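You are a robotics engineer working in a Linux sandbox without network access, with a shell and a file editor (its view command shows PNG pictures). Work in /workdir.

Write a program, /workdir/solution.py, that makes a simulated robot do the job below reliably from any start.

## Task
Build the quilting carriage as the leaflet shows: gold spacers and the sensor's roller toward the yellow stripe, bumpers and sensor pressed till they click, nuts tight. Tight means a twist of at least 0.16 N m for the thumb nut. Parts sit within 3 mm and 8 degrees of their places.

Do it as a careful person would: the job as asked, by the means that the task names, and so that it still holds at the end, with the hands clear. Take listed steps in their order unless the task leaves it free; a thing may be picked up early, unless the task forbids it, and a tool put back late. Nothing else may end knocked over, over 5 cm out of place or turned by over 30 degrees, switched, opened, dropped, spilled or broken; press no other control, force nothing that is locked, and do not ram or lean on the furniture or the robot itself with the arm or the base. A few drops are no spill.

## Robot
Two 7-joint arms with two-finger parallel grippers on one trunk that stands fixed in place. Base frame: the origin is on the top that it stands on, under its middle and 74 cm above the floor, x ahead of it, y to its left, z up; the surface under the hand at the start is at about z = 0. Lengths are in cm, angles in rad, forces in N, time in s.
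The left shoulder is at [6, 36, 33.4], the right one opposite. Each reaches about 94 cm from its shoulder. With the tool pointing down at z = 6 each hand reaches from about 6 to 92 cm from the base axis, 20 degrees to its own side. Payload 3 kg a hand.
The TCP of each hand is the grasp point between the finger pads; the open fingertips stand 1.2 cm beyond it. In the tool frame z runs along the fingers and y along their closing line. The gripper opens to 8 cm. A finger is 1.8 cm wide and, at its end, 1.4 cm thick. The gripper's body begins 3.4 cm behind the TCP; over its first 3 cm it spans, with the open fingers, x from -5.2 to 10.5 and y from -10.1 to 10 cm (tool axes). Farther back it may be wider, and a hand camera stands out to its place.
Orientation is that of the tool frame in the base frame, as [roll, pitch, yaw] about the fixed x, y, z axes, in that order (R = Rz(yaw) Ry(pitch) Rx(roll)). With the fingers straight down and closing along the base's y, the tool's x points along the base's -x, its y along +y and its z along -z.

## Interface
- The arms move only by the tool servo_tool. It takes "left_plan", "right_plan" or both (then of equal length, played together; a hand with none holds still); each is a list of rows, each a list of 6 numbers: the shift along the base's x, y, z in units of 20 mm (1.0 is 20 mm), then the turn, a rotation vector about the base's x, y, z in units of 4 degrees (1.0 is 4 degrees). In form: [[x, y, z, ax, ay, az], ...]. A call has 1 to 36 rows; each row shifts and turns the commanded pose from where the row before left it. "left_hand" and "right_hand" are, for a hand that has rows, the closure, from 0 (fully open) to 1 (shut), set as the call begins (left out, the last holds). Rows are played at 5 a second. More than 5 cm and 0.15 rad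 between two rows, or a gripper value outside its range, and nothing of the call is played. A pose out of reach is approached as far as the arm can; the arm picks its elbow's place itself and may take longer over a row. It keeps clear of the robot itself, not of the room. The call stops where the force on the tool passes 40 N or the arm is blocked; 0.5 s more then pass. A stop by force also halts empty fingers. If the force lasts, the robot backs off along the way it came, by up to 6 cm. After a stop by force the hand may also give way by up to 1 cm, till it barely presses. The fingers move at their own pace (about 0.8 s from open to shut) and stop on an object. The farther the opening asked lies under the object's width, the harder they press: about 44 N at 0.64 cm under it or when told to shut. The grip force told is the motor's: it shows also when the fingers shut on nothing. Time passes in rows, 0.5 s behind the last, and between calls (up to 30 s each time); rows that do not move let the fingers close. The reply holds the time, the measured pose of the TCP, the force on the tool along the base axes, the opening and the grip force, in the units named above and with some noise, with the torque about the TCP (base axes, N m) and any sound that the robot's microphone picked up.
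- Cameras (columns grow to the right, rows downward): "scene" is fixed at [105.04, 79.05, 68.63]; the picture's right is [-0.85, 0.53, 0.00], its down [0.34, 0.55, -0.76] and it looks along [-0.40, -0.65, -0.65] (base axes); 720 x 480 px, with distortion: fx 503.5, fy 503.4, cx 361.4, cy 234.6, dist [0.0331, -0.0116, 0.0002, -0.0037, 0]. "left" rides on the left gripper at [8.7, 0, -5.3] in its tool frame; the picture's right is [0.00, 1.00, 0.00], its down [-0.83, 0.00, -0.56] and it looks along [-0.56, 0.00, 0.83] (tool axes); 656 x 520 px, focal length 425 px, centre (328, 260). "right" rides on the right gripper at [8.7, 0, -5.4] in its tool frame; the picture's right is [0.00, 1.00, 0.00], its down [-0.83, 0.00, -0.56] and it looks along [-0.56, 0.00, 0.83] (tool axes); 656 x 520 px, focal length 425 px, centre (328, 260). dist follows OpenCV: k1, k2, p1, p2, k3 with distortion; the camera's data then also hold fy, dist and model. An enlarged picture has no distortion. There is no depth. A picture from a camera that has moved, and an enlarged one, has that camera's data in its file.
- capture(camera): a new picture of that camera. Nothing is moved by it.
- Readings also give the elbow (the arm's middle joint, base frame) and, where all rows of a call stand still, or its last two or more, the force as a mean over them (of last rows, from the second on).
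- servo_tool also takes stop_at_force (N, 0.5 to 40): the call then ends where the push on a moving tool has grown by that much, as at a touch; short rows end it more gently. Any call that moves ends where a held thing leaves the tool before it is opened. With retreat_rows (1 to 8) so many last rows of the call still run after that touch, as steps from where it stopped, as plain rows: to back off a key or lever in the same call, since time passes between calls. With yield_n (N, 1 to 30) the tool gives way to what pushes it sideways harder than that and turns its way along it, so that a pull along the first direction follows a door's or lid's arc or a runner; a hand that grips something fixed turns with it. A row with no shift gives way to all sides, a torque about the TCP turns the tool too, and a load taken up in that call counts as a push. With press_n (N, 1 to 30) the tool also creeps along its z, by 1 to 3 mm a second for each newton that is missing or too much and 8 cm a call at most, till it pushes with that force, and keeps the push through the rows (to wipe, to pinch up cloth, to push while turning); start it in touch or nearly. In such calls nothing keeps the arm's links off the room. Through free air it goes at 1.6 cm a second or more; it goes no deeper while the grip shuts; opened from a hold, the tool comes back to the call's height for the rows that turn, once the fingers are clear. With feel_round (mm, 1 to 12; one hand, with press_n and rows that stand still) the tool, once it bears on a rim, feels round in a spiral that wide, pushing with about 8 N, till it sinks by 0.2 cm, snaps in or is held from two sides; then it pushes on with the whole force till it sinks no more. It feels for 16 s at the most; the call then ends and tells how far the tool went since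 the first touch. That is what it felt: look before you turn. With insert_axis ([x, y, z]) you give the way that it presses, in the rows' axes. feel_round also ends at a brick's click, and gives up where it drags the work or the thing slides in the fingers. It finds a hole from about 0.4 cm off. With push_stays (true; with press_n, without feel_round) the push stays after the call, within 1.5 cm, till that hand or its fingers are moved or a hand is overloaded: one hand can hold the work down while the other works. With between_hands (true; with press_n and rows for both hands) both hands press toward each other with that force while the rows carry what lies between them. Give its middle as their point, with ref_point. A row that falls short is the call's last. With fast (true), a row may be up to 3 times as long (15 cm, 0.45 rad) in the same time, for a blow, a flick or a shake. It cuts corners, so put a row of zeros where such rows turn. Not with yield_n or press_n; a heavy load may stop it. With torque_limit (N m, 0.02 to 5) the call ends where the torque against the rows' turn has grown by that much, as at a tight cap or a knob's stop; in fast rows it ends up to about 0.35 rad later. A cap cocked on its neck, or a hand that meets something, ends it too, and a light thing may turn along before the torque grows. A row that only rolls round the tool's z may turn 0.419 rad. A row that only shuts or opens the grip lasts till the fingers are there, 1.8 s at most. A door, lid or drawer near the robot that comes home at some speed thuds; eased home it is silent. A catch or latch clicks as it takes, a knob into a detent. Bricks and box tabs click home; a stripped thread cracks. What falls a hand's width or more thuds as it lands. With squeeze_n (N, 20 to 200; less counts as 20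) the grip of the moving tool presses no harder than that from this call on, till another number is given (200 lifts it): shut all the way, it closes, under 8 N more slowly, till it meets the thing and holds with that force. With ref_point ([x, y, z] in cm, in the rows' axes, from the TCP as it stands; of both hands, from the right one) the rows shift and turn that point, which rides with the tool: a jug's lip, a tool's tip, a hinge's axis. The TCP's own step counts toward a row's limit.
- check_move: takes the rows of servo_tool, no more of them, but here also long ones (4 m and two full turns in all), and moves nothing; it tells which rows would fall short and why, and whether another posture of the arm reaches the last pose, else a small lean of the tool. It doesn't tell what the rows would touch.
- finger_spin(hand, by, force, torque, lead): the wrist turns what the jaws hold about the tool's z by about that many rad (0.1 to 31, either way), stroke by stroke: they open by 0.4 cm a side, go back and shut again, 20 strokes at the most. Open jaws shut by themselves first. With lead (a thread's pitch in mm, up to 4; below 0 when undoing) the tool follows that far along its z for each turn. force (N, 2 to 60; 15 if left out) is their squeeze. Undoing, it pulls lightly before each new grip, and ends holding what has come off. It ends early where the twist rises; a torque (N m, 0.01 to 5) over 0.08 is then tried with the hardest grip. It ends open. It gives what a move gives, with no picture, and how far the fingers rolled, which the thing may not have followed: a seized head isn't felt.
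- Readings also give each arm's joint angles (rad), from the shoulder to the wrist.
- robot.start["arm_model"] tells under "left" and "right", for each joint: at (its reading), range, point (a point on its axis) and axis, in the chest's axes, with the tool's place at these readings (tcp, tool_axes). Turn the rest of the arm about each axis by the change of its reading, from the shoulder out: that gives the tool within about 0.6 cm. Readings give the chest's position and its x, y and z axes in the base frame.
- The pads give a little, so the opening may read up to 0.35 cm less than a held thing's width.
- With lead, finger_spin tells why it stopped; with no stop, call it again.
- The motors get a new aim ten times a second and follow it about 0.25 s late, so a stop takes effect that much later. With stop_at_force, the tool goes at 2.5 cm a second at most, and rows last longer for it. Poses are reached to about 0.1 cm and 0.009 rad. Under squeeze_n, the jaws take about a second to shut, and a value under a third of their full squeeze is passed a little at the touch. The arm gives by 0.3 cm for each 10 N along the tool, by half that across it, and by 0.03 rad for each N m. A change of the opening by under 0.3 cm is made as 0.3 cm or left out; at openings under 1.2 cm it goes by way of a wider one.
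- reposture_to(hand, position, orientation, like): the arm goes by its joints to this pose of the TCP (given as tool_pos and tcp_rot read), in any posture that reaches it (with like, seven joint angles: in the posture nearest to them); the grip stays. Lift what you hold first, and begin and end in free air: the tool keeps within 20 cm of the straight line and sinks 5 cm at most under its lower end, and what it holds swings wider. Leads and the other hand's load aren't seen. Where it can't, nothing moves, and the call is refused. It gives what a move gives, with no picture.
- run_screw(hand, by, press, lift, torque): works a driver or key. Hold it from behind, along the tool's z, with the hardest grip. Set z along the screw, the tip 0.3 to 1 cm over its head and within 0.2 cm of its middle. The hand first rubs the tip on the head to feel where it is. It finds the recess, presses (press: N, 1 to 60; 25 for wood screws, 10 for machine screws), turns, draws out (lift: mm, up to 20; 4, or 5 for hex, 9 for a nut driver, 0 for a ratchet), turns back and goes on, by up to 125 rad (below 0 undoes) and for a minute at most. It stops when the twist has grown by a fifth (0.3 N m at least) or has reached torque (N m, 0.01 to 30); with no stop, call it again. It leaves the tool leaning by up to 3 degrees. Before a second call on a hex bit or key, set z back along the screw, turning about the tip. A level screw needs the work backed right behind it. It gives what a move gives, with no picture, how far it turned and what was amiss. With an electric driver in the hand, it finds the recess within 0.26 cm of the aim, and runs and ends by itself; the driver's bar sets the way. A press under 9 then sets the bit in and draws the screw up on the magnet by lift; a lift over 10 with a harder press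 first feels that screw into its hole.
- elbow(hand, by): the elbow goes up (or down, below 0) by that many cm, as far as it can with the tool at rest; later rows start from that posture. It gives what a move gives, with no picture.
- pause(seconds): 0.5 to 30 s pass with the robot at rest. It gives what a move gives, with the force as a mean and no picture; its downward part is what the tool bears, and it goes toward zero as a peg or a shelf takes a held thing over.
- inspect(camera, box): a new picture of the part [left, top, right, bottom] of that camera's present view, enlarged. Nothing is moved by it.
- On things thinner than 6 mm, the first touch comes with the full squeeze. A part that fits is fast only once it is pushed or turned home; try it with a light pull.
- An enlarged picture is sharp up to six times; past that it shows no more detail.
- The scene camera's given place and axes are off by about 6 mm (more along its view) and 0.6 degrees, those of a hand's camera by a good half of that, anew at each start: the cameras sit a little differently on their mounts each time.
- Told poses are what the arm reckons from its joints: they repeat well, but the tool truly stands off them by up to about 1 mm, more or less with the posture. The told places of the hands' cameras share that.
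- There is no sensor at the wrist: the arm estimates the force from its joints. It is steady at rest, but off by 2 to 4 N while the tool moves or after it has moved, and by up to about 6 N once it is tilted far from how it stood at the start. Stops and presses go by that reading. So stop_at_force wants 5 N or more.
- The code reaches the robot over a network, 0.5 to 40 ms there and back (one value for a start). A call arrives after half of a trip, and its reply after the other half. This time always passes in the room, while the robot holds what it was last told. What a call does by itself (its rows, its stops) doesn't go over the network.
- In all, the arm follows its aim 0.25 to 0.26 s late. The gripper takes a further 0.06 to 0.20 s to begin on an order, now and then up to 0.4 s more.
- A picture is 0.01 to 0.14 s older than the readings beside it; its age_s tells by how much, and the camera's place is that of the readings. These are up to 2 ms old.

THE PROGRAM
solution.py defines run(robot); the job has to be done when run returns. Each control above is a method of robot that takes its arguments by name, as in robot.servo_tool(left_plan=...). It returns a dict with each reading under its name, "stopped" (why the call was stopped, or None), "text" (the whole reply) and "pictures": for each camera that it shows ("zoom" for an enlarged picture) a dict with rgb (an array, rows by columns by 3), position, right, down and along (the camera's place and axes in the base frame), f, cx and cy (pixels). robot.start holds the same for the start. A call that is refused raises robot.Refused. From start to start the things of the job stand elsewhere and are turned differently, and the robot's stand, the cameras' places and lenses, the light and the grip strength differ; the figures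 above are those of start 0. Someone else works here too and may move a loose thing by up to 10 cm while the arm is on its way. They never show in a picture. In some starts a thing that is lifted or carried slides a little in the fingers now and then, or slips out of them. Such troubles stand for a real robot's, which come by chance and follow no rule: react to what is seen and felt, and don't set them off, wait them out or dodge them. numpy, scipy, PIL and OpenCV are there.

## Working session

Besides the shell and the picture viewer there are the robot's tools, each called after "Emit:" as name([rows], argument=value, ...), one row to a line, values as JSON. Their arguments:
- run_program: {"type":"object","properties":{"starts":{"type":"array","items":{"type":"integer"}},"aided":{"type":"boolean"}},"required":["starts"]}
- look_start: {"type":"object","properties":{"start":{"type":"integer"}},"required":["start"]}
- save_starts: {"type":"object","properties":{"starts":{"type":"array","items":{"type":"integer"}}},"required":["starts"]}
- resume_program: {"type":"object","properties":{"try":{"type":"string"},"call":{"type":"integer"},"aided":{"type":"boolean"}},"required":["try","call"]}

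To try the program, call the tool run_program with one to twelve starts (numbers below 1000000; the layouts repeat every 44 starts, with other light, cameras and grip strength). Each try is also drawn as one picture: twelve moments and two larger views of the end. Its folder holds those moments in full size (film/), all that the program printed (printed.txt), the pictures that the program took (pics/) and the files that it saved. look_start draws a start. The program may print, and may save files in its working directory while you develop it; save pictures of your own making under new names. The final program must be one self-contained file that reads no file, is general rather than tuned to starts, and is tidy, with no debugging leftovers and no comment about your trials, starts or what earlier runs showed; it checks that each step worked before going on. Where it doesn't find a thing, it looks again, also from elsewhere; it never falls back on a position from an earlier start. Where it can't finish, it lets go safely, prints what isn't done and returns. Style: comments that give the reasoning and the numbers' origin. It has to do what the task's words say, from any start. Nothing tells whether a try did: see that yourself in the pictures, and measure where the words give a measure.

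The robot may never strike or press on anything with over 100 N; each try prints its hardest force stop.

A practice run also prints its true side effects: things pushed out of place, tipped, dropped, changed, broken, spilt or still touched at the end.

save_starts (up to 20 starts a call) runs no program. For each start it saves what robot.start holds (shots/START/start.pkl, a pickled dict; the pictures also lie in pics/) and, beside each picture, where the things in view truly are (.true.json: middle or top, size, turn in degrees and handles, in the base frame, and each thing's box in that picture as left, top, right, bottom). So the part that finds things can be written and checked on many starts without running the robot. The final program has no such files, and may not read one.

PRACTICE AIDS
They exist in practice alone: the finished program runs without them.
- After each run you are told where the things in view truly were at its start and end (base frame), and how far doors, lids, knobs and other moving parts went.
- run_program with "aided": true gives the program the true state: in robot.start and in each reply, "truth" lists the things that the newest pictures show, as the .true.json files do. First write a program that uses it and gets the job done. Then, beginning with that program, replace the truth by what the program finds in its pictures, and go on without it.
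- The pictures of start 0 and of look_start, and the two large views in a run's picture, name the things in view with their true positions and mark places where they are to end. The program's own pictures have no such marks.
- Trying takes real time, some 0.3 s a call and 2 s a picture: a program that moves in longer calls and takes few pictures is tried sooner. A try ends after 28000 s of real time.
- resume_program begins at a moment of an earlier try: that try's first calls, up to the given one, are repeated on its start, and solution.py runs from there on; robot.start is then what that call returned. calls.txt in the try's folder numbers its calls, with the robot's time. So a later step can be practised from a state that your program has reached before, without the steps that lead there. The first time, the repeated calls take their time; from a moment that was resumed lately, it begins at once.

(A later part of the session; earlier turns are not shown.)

```bash
cd /workdir; awk '/===== thumb nut/{p=1} p' runs/021_start44/log.txt | cut -c1-170 | head -120
```

```text
===== thumb nut at (5.5, 7.5) on the plate 680.9 1720
   l 13  [60.85 39.7  13.74] miss [0.01 0.11 0.06] gap 3.08 q3 0.5 sag 1  
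look thumb nut 1.35 [58.91 39.6   2.25] 0 1
    [v077]
plan left [58.91 39.6   2.85] 0 0.0 3.9 0.38  None 1727
   l 4  [58.96 39.53  7.83] miss [ 0.05 -0.07 -0.03] gap 3.89 q3 0.4 sag 1  
look thumb nut 1.28 [58.88 39.61  2.26] 0 1
    [v078]
   l 3  [58.82 39.61  5.5 ] miss [-0.06  0.    0.04] gap 3.89 q3 0.4 sag 1  
   l 2  [58.91 39.69  4.76] miss [0.03 0.08 0.  ] gap 3.89 q3 0.4 sag 1  
   l 6 {'stop_at_force': 6.0} [58.92 39.51  2.86] miss [ 0.04 -0.1   0.  ] gap 3.89 q3 0.3 sag 1  
   l 1  [58.92 39.51  2.87] miss [ 0.04 -0.1   0.01] gap 2.58 q3 0.3 sag 1  
   l 4  [58.92 39.57  4.08] miss [ 0.04 -0.04  0.02] gap 2.58 q3 0.4 sag 1  
   l 4  [58.86 39.54  6.45] miss [-0.02 -0.07 -0.11] gap 2.58 q3 0.4 sag 1  
   l 10  [61.36 21.66  8.93] miss [-0.02  0.04  0.04] gap 2.58 q3 0.4 sag 1  
grip 0.89 [ 0.01 -0.08 -0.02] 0.7 alt 0.92 [ 0.07 -0.08 -0.06] 0.7
sight 0.89 [-0.   -0.07 -0.  ]
    [v079]
   l 2  [61.36 21.61  7.8 ] miss [-0.   -0.01  0.07] gap 2.58 q3 0.4 sag 1  
   l 2  [61.36 21.63  7.24] miss [-0.    0.01 -0.04] gap 2.58 q3 0.4 sag 1  
   l 2  [61.39 21.66  7.01] miss [0.03 0.04 0.03] gap 2.58 q3 0.4 sag 1  
   l 8 {'stop_at_force': 6.0} [61.3  21.62  6.57] miss [-0.06  0.    0.64] gap 2.58 q3 0.4 sag 1 stopped in row 4 (left hand): the force on the tool changed by as much as
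nut touch [-0.06  0.   -0.16]
   l 2  [61.3  21.62  6.57] miss [0.   0.   0.06] gap 2.58 q3 0.4 sag 1  
   l 12  [61.23 21.59  6.5 ] miss [-0.07 -0.03 -0.07] gap 2.58 q3 0.9 sag 6  
   l 5  [61.23 21.59  6.5 ] miss [-0.07 -0.03 -0.07] gap 3.58 q3 0.9 sag 5  
stroke 190 0.01 [-0.11  0.05 -0.01] 706.7
   l 14  [61.31 21.59  6.51] miss [ 0.01 -0.03 -0.06] gap 3.58 q3 0.2 sag 0  
   l 2  [61.38 21.51  6.39] miss [ 0.04 -0.03 -0.05] gap 3.58 q3 0.2 sag 0  
   l 1  [61.33 21.55  6.36] miss [-0.05  0.04 -0.03] gap 2.58 q3 0.2 sag 0  
   l 14  [61.37 21.54  6.31] miss [-0.01  0.03 -0.08] gap 2.58 q3 0.9 sag 6  
   l 5  [61.39 21.53  6.37] miss [ 0.01  0.02 -0.02] gap 3.58 q3 0.9 sag 6  
stroke 230 -0.01 [ 0.05 -0.01 -0.07] 718.6
   l 14  [61.41 21.5   6.4 ] miss [ 0.03 -0.01  0.01] gap 3.58 q3 0.2 sag 0  
   l 2  [61.41 21.5   6.4 ] miss [ 0.07 -0.04  0.04] gap 3.58 q3 0.2 sag 0  
   l 1  [61.37 21.53  6.39] miss [-0.04  0.03 -0.01] gap 2.52 q3 0.2 sag 0  
   l 14  [61.32 21.58  6.33] miss [-0.09  0.08 -0.07] gap 2.52 q3 0.9 sag 6  
   l 5  [61.37 21.53  6.36] miss [-0.04  0.03 -0.04] gap 3.64 q3 0.9 sag 5  
stroke 230 0.05 [ 0.03 -0.01 -0.  ] 729.1
   l 14  [61.36 21.54  6.33] miss [-0.05  0.04 -0.07] gap 3.64 q3 0.2 sag 0  
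   l 2  [61.3  21.65  6.2 ] miss [-0.04  0.11 -0.08] gap 3.64 q3 0.2 sag 0  
   l 1  [61.3  21.61  6.19] miss [ 0.   -0.04 -0.01] gap 2.6 q3 0.2 sag 0  
   l 14  [61.28 21.59  6.13] miss [-0.02 -0.06 -0.07] gap 2.6 q3 0.9 sag 6  
   l 5  [61.28 21.58  6.21] miss [-0.02 -0.07  0.01] gap 3.61 q3 0.9 sag 6  
stroke 230 0.0 [-0.06  0.04 -0.07] 741.2
   l 14  [61.29 21.6   6.26] miss [-0.01 -0.05  0.06] gap 3.61 q3 0.3 sag 0  
   l 2  [61.32 21.5   6.25] miss [-0.02 -0.04  0.05] gap 3.61 q3 0.2 sag 0  
   l 1  [61.28 21.54  6.23] miss [-0.04  0.04 -0.02] gap 2.58 q3 0.2 sag 0  
   l 14  [61.38 21.56  6.15] miss [ 0.06  0.06 -0.1 ] gap 2.58 q3 0.9 sag 6  
   l 5  [61.31 21.5   6.26] miss [-0.01  0.    0.01] gap 3.58 q3 0.9 sag 6  
stroke 230 0.03 [-0.03 -0.04  0.06] 751.3
   l 14  [61.28 21.52  6.21] miss [-0.04  0.02 -0.04] gap 3.58 q3 0.2 sag 0  
   l 2  [61.29 21.51  6.09] miss [-0.05 -0.03 -0.03] gap 3.58 q3 0.2 sag 0  
   l 1  [61.31 21.54  6.1 ] miss [0.02 0.03 0.01] gap 2.55 q3 0.3 sag 0  
   l 14  [61.34 21.55  6.04] miss [ 0.05  0.04 -0.05] gap 2.55 q3 0.9 sag 6  
   l 5  [61.32 21.46  6.1 ] miss [ 0.03 -0.05  0.01] gap 3.64 q3 0.9 sag 6  
stroke 230 -0.01 [-0.02 -0.08 -0.02] 763.2
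   l 14  [61.31 21.47  6.11] miss [ 0.02 -0.04  0.02] gap 3.64 q3 0.2 sag 0  
   l 2  [61.4  21.52  6.11] miss [ 0.06 -0.02  0.07] gap 3.64 q3 0.2 sag 0  
   l 1  [61.38 21.55  6.1 ] miss [-0.02  0.03 -0.01] gap 2.58 q3 0.2 sag 0  
   l 14  [61.31 21.54  6.04] miss [-0.09  0.02 -0.07] gap 2.58 q3 0.9 sag 6  
   l 5  [61.32 21.54  6.03] miss [-0.08  0.02 -0.08] gap 3.58 q3 0.9 sag 6  
stroke 230 0.0 [-0.02  0.   -0.01] 773.9
   l 14  [61.41 21.54  6.07] miss [ 0.01  0.02 -0.04] gap 3.58 q3 0.2 sag 0  
   l 2  [61.38 21.56  5.91] miss [ 0.04  0.02 -0.05] gap 3.58 q3 0.2 sag 0  
   l 1  [61.38 21.55  5.9 ] miss [ 0.   -0.01 -0.01] gap 2.58 q3 0.2 sag 0  
   l 14  [61.27 21.57  5.85] miss [-0.11  0.01 -0.06] gap 2.58 q3 0.9 sag 5  
   l 5  [61.33 21.56  5.9 ] miss [-0.05  0.   -0.01] gap 3.58 q3 0.9 sag 5  
stroke 230 0.0 [-0.01  0.02 -0.06] 785.8
   l 14  [61.31 21.59  5.94] miss [-0.07  0.03  0.03] gap 3.58 q3 0.2 sag 0  
   l 2  [61.32 21.58  5.93] miss [-0.02  0.04  0.04] gap 3.58 q3 0.2 sag 0  
   l 1  [61.31 21.59  5.93] miss [-0.01  0.01  0.  ] gap 2.52 q3 0.2 sag 0  
   l 14  [61.28 21.58  5.85] miss [-0.04  0.   -0.08] gap 2.52 q3 0.9 sag 6  
   l 5  [61.28 21.58  5.85] miss [-0.04  0.   -0.08] gap 3.64 q3 0.9 sag 6  
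stroke 230 -0.02 [-0.06  0.04 -0.04] 796.1
   l 14  [61.3  21.47  5.92] miss [-0.02 -0.11 -0.01] gap 3.64 q3 0.2 sag 0  
   l 2  [61.29 21.49  5.81] miss [-0.05 -0.05  0.  ] gap 3.64 q3 0.2 sag 0  
   l 1  [61.26 21.52  5.8 ] miss [-0.03  0.03 -0.01] gap 2.6 q3 0.2 sag 0  
   l 14  [61.31 21.51  5.81] miss [0.02 0.02 0.  ] gap 2.58 q3 0.9 sag 6  
   l 5  [61.31 21.51  5.81] miss [0.02 0.02 0.  ] gap 3.58 q3 0.9 sag 6  
stroke 230 0.17 [-0.03 -0.03  0.  ] 806.5
   l 10  [61.27 21.53  5.73] miss [-0.02  0.04 -0.08] gap 3.58 q3 0.6 sag 2  
   l 2  [61.36 21.6   5.74] miss [ 0.02  0.06 -0.04] gap 3.58 q3 0.6 sag 2  
   l 1  [61.31 21.55  5.74] miss [-0.05 -0.05  0.  ] gap 2.58 q3 0.6 sag 2  
   l 5  [61.37 21.51  5.74] miss [ 0.01 -0.09  0.  ] gap 2.6 q3 0.7 sag 3  
   l 5  [61.37 21.5   5.74] miss [ 0.01 -0.1   0.  ] gap 3.61 q3 0.7 sag 3  
stroke 40 0.14 [ 0.03 -0.04 -0.04] 814.2
   l 5  [61.36 21.56  5.74] miss [ 0.   -0.04  0.  ] gap 3.61 q3 0.6 sag 2  
   l 1  [61.29 21.49  5.83] miss [-0.05 -0.05  0.05] gap 3.61 q3 0.6 sag 2  
   l 1  [61.31 21.52  5.82] miss [ 0.02  0.03 -0.01] gap 2.55 q3 0.6 sag 2  
   l 5  [61.4  21.42  5.84] miss [ 0.11 -0.07  0.01] gap 2.58 q3 0.7 sag 3  
   l 5  [61.33 21.51  5.83] miss [0.04 0.02 0.  ] gap 3.58 q3 0.7 sag 3  
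stroke 40 0.27 [-0.01 -0.03  0.05] 820.8
TIGHT 2340 0.27
   l 1  [61.33 21.51  5.83] miss [0.04 0.02 0.  ] gap 3.58 q3 0.7 sag 3  
   l 4  [61.39 21.54  7.2 ] miss [ 0.05  0.   -0.08] gap 3.58 q3 0.7 sag 3  
   l 3  [61.35 21.55 10.77] miss [ 0.01  0.01 -0.01] gap 3.58 q3 0.8 sag 2  
axis 0.62 0.03
VERIFY thumb nut at (5.5, 7.5) on the plate 0.82 [ 0.09 -0.23  0.  ] 0.6 0
    [v080]
===== thumb nut at (5.5, -7.5) on the plate 823.9 2266
   l 8  [53.64 38.09 13.71] miss [0.02 0.03 0.03] gap 3.58 q3 0.8 sag 0  
look thumb nut 1.35 [53.31 39.85  2.25] 0 1
    [v081]
plan left [53.31 39.85  2.85] -75 0.0 3.9 0.38  None 2273
   l 4  [53.31 39.77  7.84] miss [-0.   -0.08 -0.01] gap 3.89 q3 0.7 sag 1  
look thumb nut 1.28 [53.27 39.86  2.26] 0 1
    [v082]
   l 3  [53.28 39.94  5.46] miss [0.01 0.08 0.  ] gap 3.89 q3 0.6 sag 2  
   l 2  [53.28 39.82  4.78] miss [ 0.01 -0.04  0.02] gap 3.89 q3 0.6 sag 2  
   l 6 {'stop_at_force': 6.0} [53.26 39.89  2.83] miss [-0.01  0.03 -0.03] gap 3.89 q3 0.5 sag 2  
   l 1  [53.26 39.9   2.83] miss [-0.01  0.04 -0.03] gap 2.52 q3 0.5 sag 2  
   l 4  [53.28 39.89  4.05] miss [ 0.01  0.03 -0.01] gap 2.52 q3 0.6 sag 2  
   l 4  [53.25 39.86  6.52] miss [-0.02  0.   -0.04] gap 2.52 q3 0.7 sag 1  
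   l 15  [61.34  6.62  8.9 ] miss [-0.01  0.01  0.04] gap 2.52 q3 0.5 sag 1  
grip 0.92 [ 0.06 -0.06 -0.  ] 0.3 alt 0.93 [ 0.18 -0.06 -0.07] 0.3
sight 0.9 [-0.22 -0.17 -0.  ]
    [v083]
   l 2  [61.17  6.43  7.74] miss [-0.02 -0.07  0.02] gap 2.52 q3 0.5 sag 1  
   l 2  [61.19  6.5   7.27] miss [ 0.  0. -0.] gap 2.52 q3 0.5 sag 1  
```

```bash
cd /workdir && for s in 44 7 25 11 20 32; do echo "## $s"; grep -h "^TIGHT\|^nut touch\|^VERIFY thumb\|^axis\|^plate\|TROUBLE" runs/021_start$s/log.txt | awk '/nut touch/{p=1} p' | cut -c1-130; done
```

```text
## 44
nut touch [-0.06  0.   -0.16]
TIGHT 2340 0.27
axis 0.62 0.03
VERIFY thumb nut at (5.5, 7.5) on the plate 0.82 [ 0.09 -0.23  0.  ] 0.6 0
nut touch [ 0.03 -0.01 -0.17]
TIGHT 2298 0.27
axis 0.58 0.04
VERIFY thumb nut at (5.5, -7.5) on the plate 0.87 [-0.45 -0.44  0.  ] 0.7 0
plate 0.93 [55.74 13.89 -0.  ] -1.95
nut touch [-0.01  0.03 -0.19]
TIGHT 2248 0.38
axis 0.59 0.04
VERIFY thumb nut at (-5.5, 7.5) on the plate 0.9 [0.23 0.1  0.  ] 0.7 0
nut touch [ 0.03  0.02 -0.21]
TIGHT 2804 0.29
axis 0.6 0.03
VERIFY thumb nut at (-5.5, -7.5) on the plate 0.86 [-0.16  0.17  0.  ] 0.6 0
## 7
nut touch [ 0.03 -0.01 -0.19]
TIGHT 2300 0.34
axis 0.49 0.04
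VERIFY thumb nut at (5.5, 7.5) on the plate 0.75 [-0.07 -0.13  0.  ] 0.6 0
nut touch [-0.05 -0.03 -0.18]
TROUBLE the left hand could not turn: stopped in row 11 (left hand): the force on the tool passed its limit at 40 N (the readings 
TROUBLE no thumb nut where one was expected
plate 0.81 [56.14 14.25  0.01] -3.59
nut touch [-0.   -0.01  0.69]
TIGHT 4718 0.35
axis 0.53 0.01
VERIFY thumb nut at (5.5, -7.5) on the plate 0.63 [-0.73  0.01  0.  ] 0.3 0
plate 0.8 [56.42 14.81 -0.01] -10.31
nut touch [ 0.04  0.04 -0.21]
TIGHT 3840 0.27
axis 0.48 0.02
VERIFY thumb nut at (-5.5, 7.5) on the plate 0.78 [ 0.01 -0.09  0.  ] 0.7 0
TROUBLE no thumb nut where one was expected
plate 0.86 [55.51 14.44 -0.02] -16.79
TROUBLE no thumb nut is to be seen
TROUBLE no thumb nut is to be seen
TROUBLE no thumb nut is to be seen
TROUBLE no thumb nut is to be seen
TROUBLE no thumb nut is to be seen
TROUBLE no thumb nut is to be seen
TROUBLE no thumb nut is to be seen
## 25
nut touch [ 0.01  0.02 -0.18]
TIGHT 2989 0.3
axis 0.54 0.04
VERIFY thumb nut at (5.5, 7.5) on the plate 0.8 [ 0.07 -0.22  0.  ] 0.6 0
nut touch [0.05 0.04 0.06]
TIGHT 2258 0.47
axis 0.59 0.02
VERIFY thumb nut at (5.5, -7.5) on the plate 0.9 [-0.34 -0.28  0.  ] 0.6 0
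plate 0.84 [55.61 14.89  0.  ] -1.25
nut touch [-0.01 -0.01 -0.17]
TIGHT 4287 0.26
axis 0.55 0.04
VERIFY thumb nut at (-5.5, 7.5) on the plate 0.85 [-0.04 -0.21  0.  ] 0.8 0
TROUBLE a stud or hole is not where it was
plate 0.84 [54.84 14.36 -0.  ] -6.64
nut touch [-0.03  0.02 -0.14]
TIGHT 3209 0.29
axis 0.59 0.06
VERIFY thumb nut at (-5.5, -7.5) on the plate 0.85 [-0.1  -0.05  0.  ] 0.6 0
## 11
nut touch [ 0.03 -0.02 -0.16]
TIGHT 2340 0.25
axis 0.53 0.05
VERIFY thumb nut at (5.5, 7.5) on the plate 0.85 [-0.08 -0.15  0.  ] 0.9 0
nut touch [ 0.02 -0.   -0.17]
TIGHT 2298 0.29
axis 0.53 0.06
VERIFY thumb nut at (5.5, -7.5) on the plate 0.81 [-0.2 -0.3  0. ] 0.6 0
plate 0.83 [55.39 14.05 -0.04] -1.41
nut touch [-0.05  0.01 -0.14]
TIGHT 2288 0.24
axis 0.56 0.04
VERIFY thumb nut at (-5.5, 7.5) on the plate 0.84 [-0.05 -0.12  0.  ] 0.7 0
nut touch [-0.02  0.01 -0.18]
TROUBLE a thumb nut does not get tight
TROUBLE no thumb nut where one was expected
plate 0.8 [55.91 13.4  -0.03] -7.6
TROUBLE no thumb nut is to be seen
TROUBLE no thumb nut is to be seen
TROUBLE no thumb nut is to be seen
TROUBLE no thumb nut is to be seen
TROUBLE no thumb nut is to be seen
TROUBLE no thumb nut is to be seen
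## 20
nut touch [-0.05  0.   -0.16]
TIGHT 2190 0.38
axis 0.59 0.05
VERIFY thumb nut at (5.5, 7.5) on the plate 0.78 [ 0.1  -0.03  0.  ] 0.8 0
nut touch [ 0.02  0.   -0.12]
TIGHT 2298 0.49
axis 0.59 0.03
VERIFY thumb nut at (5.5, -7.5) on the plate 0.87 [-0.35 -0.06  0.  ] 0.8 0
plate 0.87 [56.05 14.22  0.01] -2.0
nut touch [-0.01  0.   -0.16]
TIGHT 987 0.23
axis 0.59 0.39
VERIFY thumb nut at (-5.5, 7.5) on the plate 0.49 [-0.36  0.04  0.  ] 0.7 0
TROUBLE the thumb nut at (-5.5, 7.5) on the plate does not sit right
TROUBLE a stud or hole is not where it was
TROUBLE there is no place to lay a thumb nut down
TROUBLE the left arm fell short: out of reach
TROUBLE there is no place to lay a thumb nut down
TROUBLE there is no place to lay a thumb nut down
TROUBLE there is no place to lay a thumb nut down
TROUBLE there is no place to lay a thumb nut down
TROUBLE there is no place to lay a thumb nut down
TROUBLE there is no place to lay a thumb nut down
TROUBLE there is no place to lay a thumb nut down
## 32
nut touch [-0.04  0.03 -0.15]
TIGHT 2420 0.32
axis 0.49 0.05
VERIFY thumb nut at (5.5, 7.5) on the plate 0.75 [ 0.23 -0.26  0.  ] 0.8 0
nut touch [-0.02 -0.01 -0.15]
TIGHT 2298 0.45
axis 0.56 0.03
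VERIFY thumb nut at (5.5, -7.5) on the plate 0.85 [-0.77 -0.21  0.  ] 0.7 0
plate 0.93 [55.96 14.16  0.01] -3.93
nut touch [-0.04  0.01 -0.05]
TIGHT 2262 0.51
axis 0.54 0.04
VERIFY thumb nut at (-5.5, 7.5) on the plate 0.86 [0.23 0.2  0.  ] 0.8 0
nut touch [ 0.02 -0.   -0.17]
TIGHT 2248 0.34
axis 0.57 0.02
VERIFY thumb nut at (-5.5, -7.5) on the plate 0.83 [-0.38  0.33  0.  ] 0.7 0
plate 0.96 [56.   14.2   0.01] -6.75
```

View /workdir/runs/021_start7/film.png

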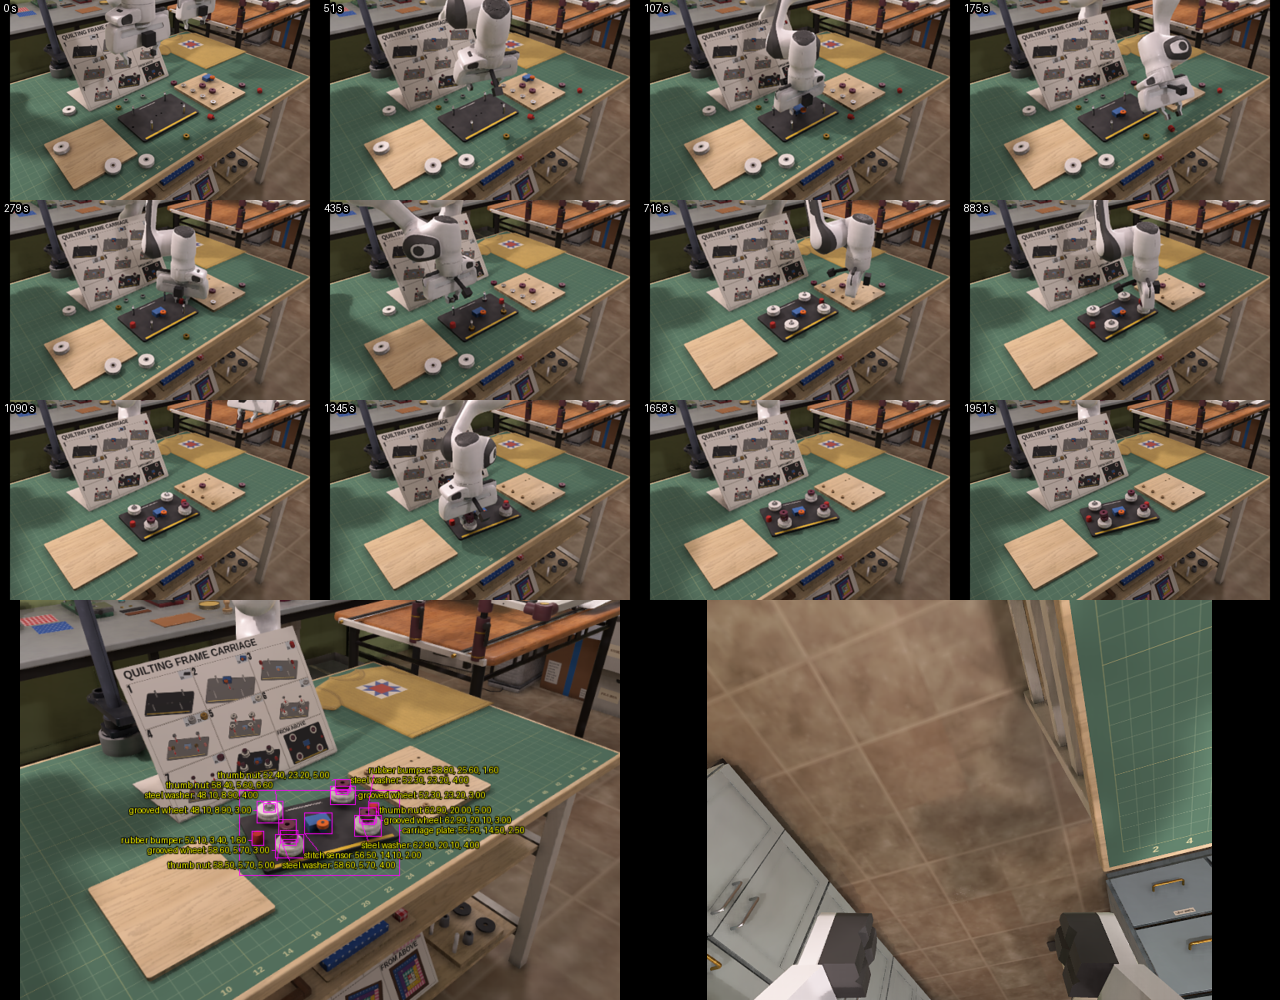

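```bash
cd /workdir && for s in 44 7 25 11 20 32; do echo "## $s"; grep -h "^stroke\|^nut touch" runs/021_start$s/log.txt | awk '/nut touch/{printf "\n"; next} {printf "%s:%s ", $2, $3}'; echo; done; ls runs/021_start7 | head -20
```

```text
## 44

190:0.01 230:-0.01 230:0.05 230:0.0 230:0.03 230:-0.01 230:0.0 230:0.0 230:-0.02 230:0.17 40:0.14 40:0.27 
188:-0.06 230:-0.03 230:0.04 230:0.14 40:-0.02 230:-0.02 230:0.0 230:-0.02 230:0.05 230:0.02 230:0.27 
178:0.07 230:-0.01 230:-0.02 230:0.07 230:0.02 230:0.01 230:0.02 230:-0.01 230:0.04 230:0.38 
194:0.02 230:-0.02 230:0.08 230:-0.04 230:0.06 230:-0.04 230:-0.01 230:0.02 230:0.05 230:0.08 230:0.04 230:0.14 40:0.19 40:0.29 
## 7

190:0.02 230:0.01 230:0.03 230:0.01 230:-0.06 230:-0.01 230:0.0 230:-0.04 230:-0.04 230:0.15 40:0.34 
188:-0.01 230:-0.02 230:0.0 230:-0.04 230:0.0 230:0.04 230:-0.03 230:-0.04 230:0.01 230:0.13 40:0.04 230:0.03 
188:0.06 230:0.0 230:0.0 230:0.04 230:0.01 230:0.06 230:0.17 40:0.03 230:0.02 230:0.08 230:-0.02 230:0.0 230:0.02 230:0.13 40:0.11 40:-0.03 230:0.0 230:-0.03 230:-0.04 230:0.0 230:0.03 230:0.07 230:0.2 40:0.35 
190:-0.01 230:0.06 230:0.06 230:0.0 230:-0.07 230:0.05 230:-0.03 230:-0.01 230:0.02 230:-0.02 230:0.1 230:0.01 230:0.1 230:0.02 230:0.17 40:0.18 40:0.18 40:0.15 40:0.07 230:0.13 40:0.27 
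## 25

189:0.02 230:-0.03 230:0.06 230:-0.06 230:0.04 230:-0.01 230:0.05 230:-0.01 230:-0.01 230:0.02 230:0.02 230:0.07 230:0.12 40:0.3 
188:-0.01 230:0.09 230:-0.03 230:0.01 230:0.05 230:0.04 230:0.02 230:-0.02 230:0.0 230:0.47 
177:-0.01 230:0.01 230:0.06 230:0.04 230:0.12 40:0.03 230:-0.01 230:0.05 230:-0.01 230:0.06 230:0.01 230:0.02 230:0.06 230:0.08 230:0.1 230:0.02 230:0.09 230:0.07 230:0.19 40:0.19 40:0.21 40:0.14 40:0.26 
179:0.01 230:0.0 230:-0.02 230:0.05 230:0.0 230:-0.01 230:0.03 230:-0.09 230:0.05 230:0.0 230:0.02 230:0.09 230:0.09 230:0.12 40:0.29 
## 11

190:-0.01 230:0.07 230:0.05 230:0.08 230:0.03 230:-0.05 230:0.16 40:-0.01 230:0.02 230:-0.13 40:-0.02 230:0.25 
188:0.08 230:-0.02 230:-0.04 230:0.01 230:-0.03 230:-0.03 230:-0.1 230:0.02 230:0.04 230:0.15 40:0.29 
178:0.02 230:-0.03 230:0.04 230:0.12 40:-0.01 230:-0.1 230:0.05 230:0.0 230:0.03 230:0.05 230:0.24 
194:0.01 230:0.0 230:0.07 230:-0.01 230:-0.03 230:-0.09 230:-0.01 230:0.0 230:-0.04 230:-0.16 40:0.14 40:0.07 230:-0.06 230:0.1 230:0.06 230:0.19 40:0.2 40:0.07 230:-0.01 230:0.11 40:0.17 40:0.11 40:0.06 230:0.17 
## 20

190:0.06 230:0.06 230:-0.06 230:-0.02 230:0.12 40:-0.02 230:0.12 40:-0.04 230:-0.09 230:-0.13 40:0.05 230:0.18 40:0.38 
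188:0.0 230:0.01 230:0.0 230:0.0 230:0.04 230:0.0 230:0.04 230:-0.01 230:-0.11 40:0.04 230:0.49 
177:-0.19 40:-0.01 230:0.16 40:-0.14 40:0.06 230:0.03 230:-0.23 
## 32

190:0.02 230:0.12 40:-0.02 230:-0.03 230:-0.07 230:0.1 230:0.0 230:-0.02 230:-0.18 40:0.04 230:0.04 230:0.11 40:0.13 40:0.32 
188:0.1 230:-0.02 230:-0.15 40:0.06 230:-0.08 230:-0.01 230:0.0 230:-0.02 230:0.0 230:-0.07 230:0.45 
192:0.01 230:-0.01 230:-0.01 230:0.05 230:0.02 230:0.05 230:-0.03 230:-0.01 230:0.1 230:0.51 
178:0.0 230:-0.01 230:0.04 230:0.07 230:-0.05 230:0.07 230:0.1 230:-0.01 230:-0.06 230:0.34 
calls.txt
film
film.png
log.txt
pics
printed.txt
solution.py
v001_look.jpg
v002_look.jpg
v003_sight.jpg
v004_verify.jpg
v005_look.jpg
v006_look.jpg
v007_look.jpg
v008_look.jpg
v009_sight.jpg
v010_look.jpg
v011_look.jpg
v012_sight.jpg
v013_verify.jpg
```

```bash
cd /workdir && grep -il "spin" runs/*/log.txt runs/*/printed.txt runs/*/calls.txt 2>/dev/null | head -20; grep -h -i "spin\|rolled" runs/*/log.txt runs/*/printed.txt | cut -c1-520 | head -30
```

```text
runs/017_start44/log.txt
runs/017_start7/log.txt
runs/017_start44/calls.txt
runs/017_start7/calls.txt
runs/020_start44/calls.txt
spin [-0.33  0.24  0.45] 119 3.95 ['fingers rolled: 18.85', 'strokes: 7'] 355.1 [0.09, -0.03, 0.05] [ 1.1 -0.6  0. ]
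spin [-0.49  0.38  0.24] 119 3.95 ['fingers rolled: 15.708', 'strokes: 6'] 416.8 [0.1, -0.06, 0.09] [-0.3 -0.6 -0.4]
spin [-0.49  0.37  0.13] -180 3.95 ['fingers rolled: 2.356', 'strokes: 3', 'stopped: the twist at the wrist rose to the torque asked for'] 441.9 [0.05, -0.04, 0.05] [ 0.6 -0.1 -0.7]
spin [-0.37  0.4   0.62] 94 4.06 ['fingers rolled: 19.024', 'strokes: 7'] 634.0 [0.12, 0.02, 0.13] [ 0.9 -0.5 -1.1]
spin [-0.69  0.58  0.37] 93 3.95 ['fingers rolled: 15.708', 'strokes: 6'] 696.3 [-0.07, -0.07, 0.07] [0.8 0.  0.1]
spin [-0.78  0.59  0.32] -190 3.95 ['fingers rolled: 2.374', 'strokes: 3', 'stopped: the twist at the wrist rose to the torque asked for'] 720.9 [-0.03, 0.04, 0.07] [0.4 0.5 0. ]
spin [-0.21  0.18  0.56] 120 4.12 ['fingers rolled: 18.85', 'strokes: 7'] 306.7 [0.08, 0.25, -0.06] [-0.4  0.2 -0.3]
spin [-0.45  0.37  0.32] 119 4.12 ['fingers rolled: 15.708', 'strokes: 6'] 366.3 [0.07, 0.17, -0.06] [0.5 0.2 1. ]
spin [-0.48  0.28  0.25] -76 4.06 ['fingers rolled: 3.211', 'strokes: 4', 'stopped: the twist at the wrist rose to the torque asked for'] 399.2 [0.03, 0.24, -0.04] [ 0.  -0.1  0.3]
```

```bash
cd /workdir && grep -n -B32 -A6 "could not turn" runs/021_start7/log.txt | cut -c1-170; grep -n -B3 -A22 "force on the tool passed" runs/021_start32/log.txt | cut -c1-170 | head -50
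```

```text
803-   l 1  [61.15  6.5   5.91] miss [-0.04  0.03 -0.02] gap 2.55 q3 -0.1 sag 0  
804-   l 14  [60.99  6.47  5.85] miss [-0.2   0.   -0.08] gap 2.55 q3 0.6 sag 2  
805-   l 5  [61.17  6.47  5.89] miss [-0.02  0.   -0.04] gap 3.56 q3 0.6 sag 2  
806-stroke 230 -0.04 [ 0.04  0.03 -0.01] 1019.3
807-   l 14  [61.2   6.46  5.94] miss [ 0.01 -0.01  0.01] gap 3.56 q3 -0.1 sag 0  
808-   l 2  [61.15  6.43  5.8 ] miss [ 0.02 -0.01 -0.02] gap 3.56 q3 -0.1 sag 0  
809-   l 1  [61.14  6.44  5.8 ] miss [-0.01  0.01  0.  ] gap 2.58 q3 -0.1 sag 0  
810-   l 14  [61.11  6.41  5.75] miss [-0.04 -0.02 -0.05] gap 2.58 q3 0.6 sag 2  
811-   l 5  [61.11  6.48  5.78] miss [-0.04  0.05 -0.02] gap 3.58 q3 0.6 sag 2  
812-stroke 230 0.01 [-0.02  0.04 -0.04] 1031.5
813-   l 14  [61.13  6.46  5.82] miss [-0.02  0.03  0.02] gap 3.58 q3 -0.1 sag 0  
814-   l 2  [61.12  6.47  5.71] miss [-0.01  0.03 -0.03] gap 3.58 q3 -0.1 sag 0  
815-   l 1  [61.11  6.44  5.72] miss [-0.01 -0.03  0.01] gap 2.6 q3 -0.1 sag 0  
816-   l 14  [61.04  6.35  5.82] miss [-0.08 -0.12  0.11] gap 2.58 q3 0.6 sag 2  
817-   l 5  [61.15  6.45  5.77] miss [ 0.03 -0.02  0.06] gap 3.58 q3 0.6 sag 2  
818-stroke 230 0.13 [0.02 0.01 0.03] 1041.8
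819-   l 10  [61.11  6.47  5.74] miss [-0.01  0.    0.03] gap 3.58 q3 0.2 sag 0  
820-   l 2  [61.11  6.49  5.81] miss [-0.02  0.05  0.08] gap 3.58 q3 0.2 sag 0  
821-   l 1  [61.02  6.37  5.69] miss [-0.09 -0.12 -0.12] gap 2.6 q3 0.2 sag 0  
822-   l 5  [61.03  6.43  5.71] miss [-0.08 -0.06 -0.1 ] gap 2.6 q3 0.3 sag 1  
823-   l 5  [61.08  6.45  5.75] miss [-0.03 -0.04 -0.06] gap 3.61 q3 0.3 sag 1  
824-stroke 40 0.04 [-0.05  0.01  0.02] 1049.6
825-   l 10  [61.11  6.45  5.78] miss [ 0.   -0.04 -0.03] gap 3.61 q3 -0.1 sag 0  
826-   l 1  [61.13  6.46  5.67] miss [-0.    0.02 -0.06] gap 3.61 q3 -0.1 sag 0  
827-   l 1  [61.12  6.51  5.65] miss [-0.01  0.05 -0.02] gap 2.58 q3 -0.1 sag 0  
828-   l 14  [61.14  6.31  5.73] miss [ 0.01 -0.15  0.06] gap 2.6 q3 0.6 sag 3  
829-   l 5  [61.14  6.31  5.73] miss [ 0.01 -0.15  0.06] gap 3.61 q3 0.6 sag 3  
830-stroke 230 0.03 [ 0.01 -0.13 -0.  ] 1058.9
831-   l 14  [61.13  6.42  5.71] miss [ 0.   -0.04  0.04] gap 3.61 q3 -0.1 sag 0  
832-   l 1  [61.12  6.42  5.71] miss [-0.01 -0.02 -0.02] gap 3.61 q3 -0.1 sag 0  
833-   l 1  [61.06  6.5   5.67] miss [-0.06  0.08 -0.04] gap 2.55 q3 -0.1 sag 0  
834-   l 14  [61.02  6.39  5.82] miss [-0.1  -0.03  0.11] gap 2.6 q3 0.5 sag 2 stopped in row 11 (left hand): the force on the tool passed its limit at 40 
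835:TROUBLE the left hand could not turn: stopped in row 11 (left hand): the force on the tool passed its limit at 40 N (the readings are from after the stop); the comman
836-   l 1  [61.03  6.39  5.82] miss [0.01 0.   0.  ] gap 3.61 q3 0.5 sag 2  
837-   l 5  [61.01  6.44  8.99] miss [-0.01  0.05 -0.01] gap 3.61 q3 0.5 sag 1  
838-===== thumb nut at (5.5, -7.5) on the plate 1068.9 3180
839-   l 12  [41.04 31.96 12.61] miss [-0.01 -0.05 -0.02] gap 3.61 q3 0.4 sag 0  
840-look thumb nut 0.62 [42.3  34.48  1.41] 75 1
841-    [v085]
118-   l 3  [64.4  47.29  5.36] miss [-0.05 -0.03  0.08] gap 3.26 q3 0.3 sag 1  
119-   l 2  [64.5  47.32  4.57] miss [ 0.05 -0.   -0.01] gap 3.26 q3 0.3 sag 1  
120-   l 6 {'stop_at_force': 6.0} [64.5  47.34  2.61] miss [ 0.05  0.02 -0.07] gap 3.26 q3 0.3 sag 0  
121:   l 1  [64.48 47.32  2.76] miss [ 0.03 -0.    0.08] gap 1.78 q3 0.3 sag 0 stopped in row 1 (left hand): the force on the tool passed its limit at 40  
122-   l 4  [64.47 47.34  3.8 ] miss [ 0.02  0.02 -0.08] gap 1.78 q3 0.3 sag 0  
123-   l 4  [64.43 47.29  6.41] miss [-0.02 -0.03  0.03] gap 1.78 q3 0.3 sag 0  
124-   l 20  [56.17  2.35  5.12] miss [-0.01 -0.09  0.01] gap 1.81 q3 0.4 sag 1  
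125-grip 0.53 [0.14 0.01 0.02] 0.9 alt 0.83 [0.01 0.04 0.15] 0.2
126-sight 0.99 [-0.08 -0.   -0.  ]
127-    [v012]
128-   l 2  [56.09  2.47  4.21] miss [ 0.03  0.04 -0.05] gap 1.85 q3 0.4 sag 1  
129-   l 2  [56.    2.39  3.82] miss [-0.06 -0.04  0.01] gap 1.85 q3 0.4 sag 1  
130-   l 2  [56.05  2.46  3.5 ] miss [-0.01  0.03 -0.01] gap 1.85 q3 0.4 sag 1  
131-   l 6 {'stop_at_force': 12} [56.09  2.4   2.87] miss [ 0.03 -0.03  0.06] gap 1.85 q3 0.3 sag 1  
132-   l 16 {'stop_at_force': 30} [56.02  2.42  2.61] miss [-0.04 -0.01  1.95] gap 1.85 q3 0.3 sag 1 stopped in row 9 (left hand): the force on the tool changed by as muc
133-   l 1  [56.15  2.4   2.62] miss [ 0.13 -0.02  0.01] gap 2.96 q3 0.3 sag 1  
134-   l 4  [56.11  2.41  4.17] miss [ 0.09 -0.01  0.06] gap 2.96 q3 0.4 sag 1  
135-   l 3  [56.01  2.46  7.54] miss [-0.01  0.04 -0.07] gap 2.96 q3 0.4 sag 1  
136-VERIFY bumper at (0, -11.6) on the plate 0.84 [-0.07 -0.02  0.  ] 0.2 0
137-    [v013]
138-===== bumper at (0, 11.6) on the plate 202.0 391
139-   l 18  [40.68 46.42 12.23] miss [ 0.09 -0.04 -0.05] gap 2.96 q3 0.1 sag 0  
140-look bumper 1.26 [41.2  48.36  1.01] 90 1
141-    [v014]
142-plan left [41.73 48.61  1.78] -155 30.0 3.2 0.22  (array([50.64, 62.28,  1.83]), -150, 30.0, 90, None) 403
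143-   l 12  [41.61 48.56  6.73] miss [-0.12 -0.05 -0.05] gap 3.26 q3 0.3 sag -3  
```

```bash
cd /workdir && for s in 3 25 11 42; do echo "## $s"; grep -n -B22 "stem missed" runs/021_start$s/log.txt | cut -c1-190 | grep -v "^[0-9]*-    \[v" | sed -n '1,30p' | grep -v "q3.*sag.*  $" ;  grep -B5 "stem missed" runs/021_start$s/log.txt | cut -c1-120; done; grep -h "DONE\|GIVEUP" runs/021*/log.txt
```

```text
## 3
87-look bumper 1.37 [35.29 44.68  1.01] 90 1
89-plan left [35.61 44.5   1.81] -30 41.0 3.2 0.3  (array([58.71, 47.53,  2.88]), -60, -38.0, 11, array([58.92, 47.16,  1.19])) 230
91-ELBOW left 0.6064626303944252 [-2.442, -0.328, 2.403, 2.609, -0.206, 0.906, -0.424]
92-look bumper 1.32 [35.42 44.71  1.01] 90 1
101-grip 0.38 [ 0.11 -0.01  0.01] 4.6 alt 0.86 [0.2  0.01 0.04] 0.2
102-sight 0.97 [ 0.4  -0.45  0.  ]
107-   l 6 {'stop_at_force': 6.0} [59.11 47.05  3.7 ] miss [-0.01  0.02  0.75] gap 1.79 q3 2.3 sag 3 stopped in row 2 (left hand): the force on the tool changed by as much as w 
108:TROUBLE a bumper's stem missed the holder's hole
    [v009]
   l 3  [59.16 47.08  4.44] miss [ 0.04  0.05 -0.01] gap 1.79 q3 2.4 sag 3  
   l 2  [59.14 47.05  4.03] miss [0.02 0.02 0.03] gap 1.79 q3 2.3 sag 3  
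   l 2  [59.09 46.98  3.73] miss [-0.03 -0.05  0.03] gap 1.79 q3 2.3 sag 3  
   l 6 {'stop_at_force': 6.0} [59.11 47.05  3.7 ] miss [-0.01  0.02  0.75] gap 1.79 q3 2.3 sag 3 stopped in row 2 (left 
TROUBLE a bumper's stem missed the holder's hole
## 25
119-look bumper 1.3 [59.81 -9.1   1.8 ] 90 1
121-plan left [59.49 -9.28  2.6 ] -150 41.0 3.2 0.15  (array([58.57, 47.52,  2.89]), -60, -38.0, 11, array([58.77, 47.17,  1.2 ])) 362
123-look bumper 1.34 [59.76 -9.14  1.8 ] 90 1
132-grip 0.42 [ 0.09 -0.01  0.01] 3.2 alt 0.7 [-0.02 -0.05  0.2 ] 2.9
133-sight 0.98 [-0.1   0.18 -0.  ]
138-   l 6 {'stop_at_force': 6.0} [58.33 48.01  3.41] miss [-0.05  0.05  0.43] gap 1.73 q3 0.2 sag -1 stopped in row 4 (left hand): the force on the tool changed by as much as w 
139:TROUBLE a bumper's stem missed the holder's hole
    [v012]
   l 3  [58.32 48.02  4.48] miss [-0.06  0.06 -0.  ] gap 1.73 q3 0.2 sag -1  
   l 2  [58.41 47.93  4.03] miss [ 0.03 -0.03 -0.  ] gap 1.73 q3 0.2 sag -1  
   l 2  [58.43 47.92  3.77] miss [ 0.05 -0.04  0.04] gap 1.73 q3 0.2 sag -1  
   l 6 {'stop_at_force': 6.0} [58.33 48.01  3.41] miss [-0.05  0.05  0.43] gap 1.73 q3 0.2 sag -1 stopped in row 4 (left
TROUBLE a bumper's stem missed the holder's hole
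## 11
92-look bumper 1.29 [65.6  59.91  1.  ] 90 1
94-plan left [65.28 59.73  1.8 ] -150 41.0 3.2 0.3  (array([58.38, 47.58,  2.89]), -60, -38.0, 11, array([58.59, 47.23,  1.2 ])) 194
96-look bumper 1.32 [65.73 59.9   1.  ] 90 1
105-ELBOW left 0.6882645442319912 [-0.942, 0.586, 0.614, 2.244, 0.824, 0.463, -2.225]
106-grip 0.79 [ 0.12 -0.01  0.02] 0.7 alt 0.77 [ 0.11 -0.01  0.03] 0.9
107-sight 0.98 [ 0.28 -0.32  0.  ]
112-   l 6 {'stop_at_force': 6.0} [58.79 47.17  3.32] miss [0.07 0.03 0.48] gap 1.8 q3 0.6 sag 1 stopped in row 5 (left hand): the force on the tool changed by as much as w 
113:TROUBLE a bumper's stem missed the holder's hole
    [v010]
   l 3  [58.71 47.04  4.26] miss [-0.01 -0.1  -0.08] gap 1.8 q3 0.6 sag 1  
   l 2  [58.66 47.19  3.98] miss [-0.06  0.05  0.09] gap 1.8 q3 0.6 sag 1  
   l 2  [58.73 47.17  3.54] miss [ 0.01  0.03 -0.05] gap 1.8 q3 0.6 sag 1  
   l 6 {'stop_at_force': 6.0} [58.79 47.17  3.32] miss [0.07 0.03 0.48] gap 1.8 q3 0.6 sag 1 stopped in row 5 (left hand
TROUBLE a bumper's stem missed the holder's hole
## 42
96-look bumper 1.29 [71.35 35.92  1.  ] 90 1
98-plan left [71.34 36.28  1.8 ] 91 41.0 3.2 0.49  (array([67.84, 20.19,  2.9 ]), -75, -34.0, 15, array([67.9 , 19.94,  1.2 ])) 350
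100-look bumper 1.34 [71.28 35.98  1.  ] 90 1
109-ELBOW left 0.436326193595967 [-0.216, 0.705, 0.438, 1.962, 0.738, 0.403, -1.88]
110-grip 0.42 [ 0.08 -0.03  0.01] 2.9 alt 0.65 [ 0.22 -0.08  0.04] 1.9
111-sight 0.99 [ 0.06  0.12 -0.  ]
116-   l 6 {'stop_at_force': 6.0} [68.12 20.25  3.39] miss [0.06 0.04 0.5 ] gap 1.76 q3 0.4 sag 0 stopped in row 4 (left hand): the force on the tool changed by as much as w 
117:TROUBLE a bumper's stem missed the holder's hole
    [v010]
   l 3  [68.04 20.24  4.31] miss [-0.02  0.03 -0.08] gap 1.76 q3 0.4 sag 0  
   l 2  [68.04 20.23  3.99] miss [-0.02  0.02  0.05] gap 1.76 q3 0.4 sag 0  
   l 2  [68.09 20.21  3.64] miss [0.03 0.   0.  ] gap 1.76 q3 0.4 sag 0  
   l 6 {'stop_at_force': 6.0} [68.12 20.25  3.39] miss [0.06 0.04 0.5 ] gap 1.76 q3 0.4 sag 0 stopped in row 4 (left han
TROUBLE a bumper's stem missed the holder's hole
GIVEUP 4418
GIVEUP 4110
DONE 4421
GIVEUP 798
DONE 3694
GIVEUP 4257
DONE 3737
GIVEUP 5450
```

```bash
cd /workdir && awk '/stem missed/{p=1} p' runs/021_start3/log.txt | grep -v "^   [lr] " | cut -c1-190 | head -40
```

```text
TROUBLE a bumper's stem missed the holder's hole
ELBOW left 3.4971388588948145 [-2.77, -0.651, 2.339, 2.257, 0.902, 0.592, -1.646]
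===== bumper at (0, -11.6) on the plate 174.3 312
UNWIND left 0.00033221768909186267 [-0.576, -0.476, -0.014, 2.534, -0.002, 1.073, -0.243] 179.9
look bumper 1.11 [50.93 61.13  1.54] 28 1
    [v010]
plan left [50.88 61.17  2.56] -39 15.0 3.2 3.51  (array([58.36, 47.01,  3.26]), 15, -14.0, 1, array([58.92, 47.16,  1.19])) 330
look bumper 1.07 [51.11 61.07  1.03] 92 1
    [v011]
plan left [51.42 60.88  1.81] -32 41.0 3.2 0.3  (array([58.76, 47.45,  2.86]), -60, -38.0, 13, array([58.92, 47.16,  1.19])) 337
look bumper 1.04 [50.98 61.15  1.55] 26 1
    [v012]
plan left [50.92 61.18  2.58] -28 15.0 3.2 3.69  (array([58.5 , 47.41,  3.29]), -30, -10.0, 1, array([58.92, 47.16,  1.19])) 345
look bumper 1.05 [51.13 61.07  1.03] 93 1
    [v013]
TROUBLE a bumper does not lie still
===== bumper at (0, -11.6) on the plate 192.6 356
look bumper 1.27 [62.12 58.36  1.  ] 90 1
    [v014]
plan left [61.93 58.91  1.78] -72 30.0 3.2 1.59  (array([66.94, 61.57,  1.83]), -60, 30.0, 90, None) 360
look bumper 1.29 [62.13 58.37  1.  ] 90 1
    [v015]
look bumper 1.28 [67.22 60.96  1.  ] 90 1
    [v016]
plan left [66.97 61.39  1.79] 121 51.0 3.2 0.29  (array([64.14, 47.83,  2.91]), -60, -38.0, 1, array([64.52, 47.18,  1.19])) 413
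look bumper 1.33 [67.17 60.96  1.02] 91 1
    [v017]
ELBOW left 0.6189527505662085 [-0.831, 0.668, 0.546, 2.073, 0.733, 0.497, -2.103]
grip 0.84 [-0.03  0.01 -0.  ] 0.2 alt 0.85 [-0.05  0.02  0.02] 0.2
sight 0.97 [-0.02  0.06 -0.  ]
    [v018]
look bumper 1.32 [64.54 47.2   2.1 ] 0 1
    [v019]
plan left [64.54 47.2   2.68] -60 0.0 3.2 0.21  None 499
look bumper 1.2 [64.52 47.18  2.09] 0 1
    [v020]
grip 0.72 [0.05 0.03 0.03] 0.5 alt 0.76 [-0.08  0.04  0.13] 1.0
sight 0.94 [-0.2   0.09 -0.  ]
    [v021]
VERIFY bumper at (0, -11.6) on the plate 0.73 [-0.24  0.07 -0.  ] 0.1 0
```

```bash
cd /workdir && cat mont.py; python3 mont.py 3 0.65 runs/021_start3/v009_sight.jpg runs/021_start25/v012_sight.jpg runs/021_start11/v010_sight.jpg runs/021_start42/v010_sight.jpg runs/021_start3/v010_look.jpg runs/021_start3/v011_look.jpg; grep -h -A1 "^sight" runs/021*/log.txt >/dev/null; for s in 44 7 25 3 11 20 42 32; do echo "# $s"; grep -A14 "^plan.*array(\[.*array" runs/021_start$s/log.txt | grep -c plan; done
```

```text
import sys,glob
from PIL import Image,ImageDraw
def mont(fs,out,cols=4,scale=1.0,crop=None):
    ims=[Image.open(f).convert('RGB') for f in fs]
    if crop: ims=[i.crop(crop) for i in ims]
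    w,h=[int(x*scale) for x in ims[0].size]
    M=Image.new('RGB',(cols*w,-(-len(ims)//cols)*h))
    for i,im in enumerate(ims):
        im=im.resize((w,h),Image.LANCZOS); ImageDraw.Draw(im).text((2,2),fs[i].split('/')[-1][:-4],fill='yellow')
        M.paste(im,((i%cols)*w,(i//cols)*h))
    M.save(out)
if __name__=='__main__':
    mont(sys.argv[3:],'pics/m.png',int(sys.argv[1]),float(sys.argv[2]))
# 44
2
# 7
2
# 25
3
# 3
28
# 11
3
# 20
2
# 42
3
# 32
2
```

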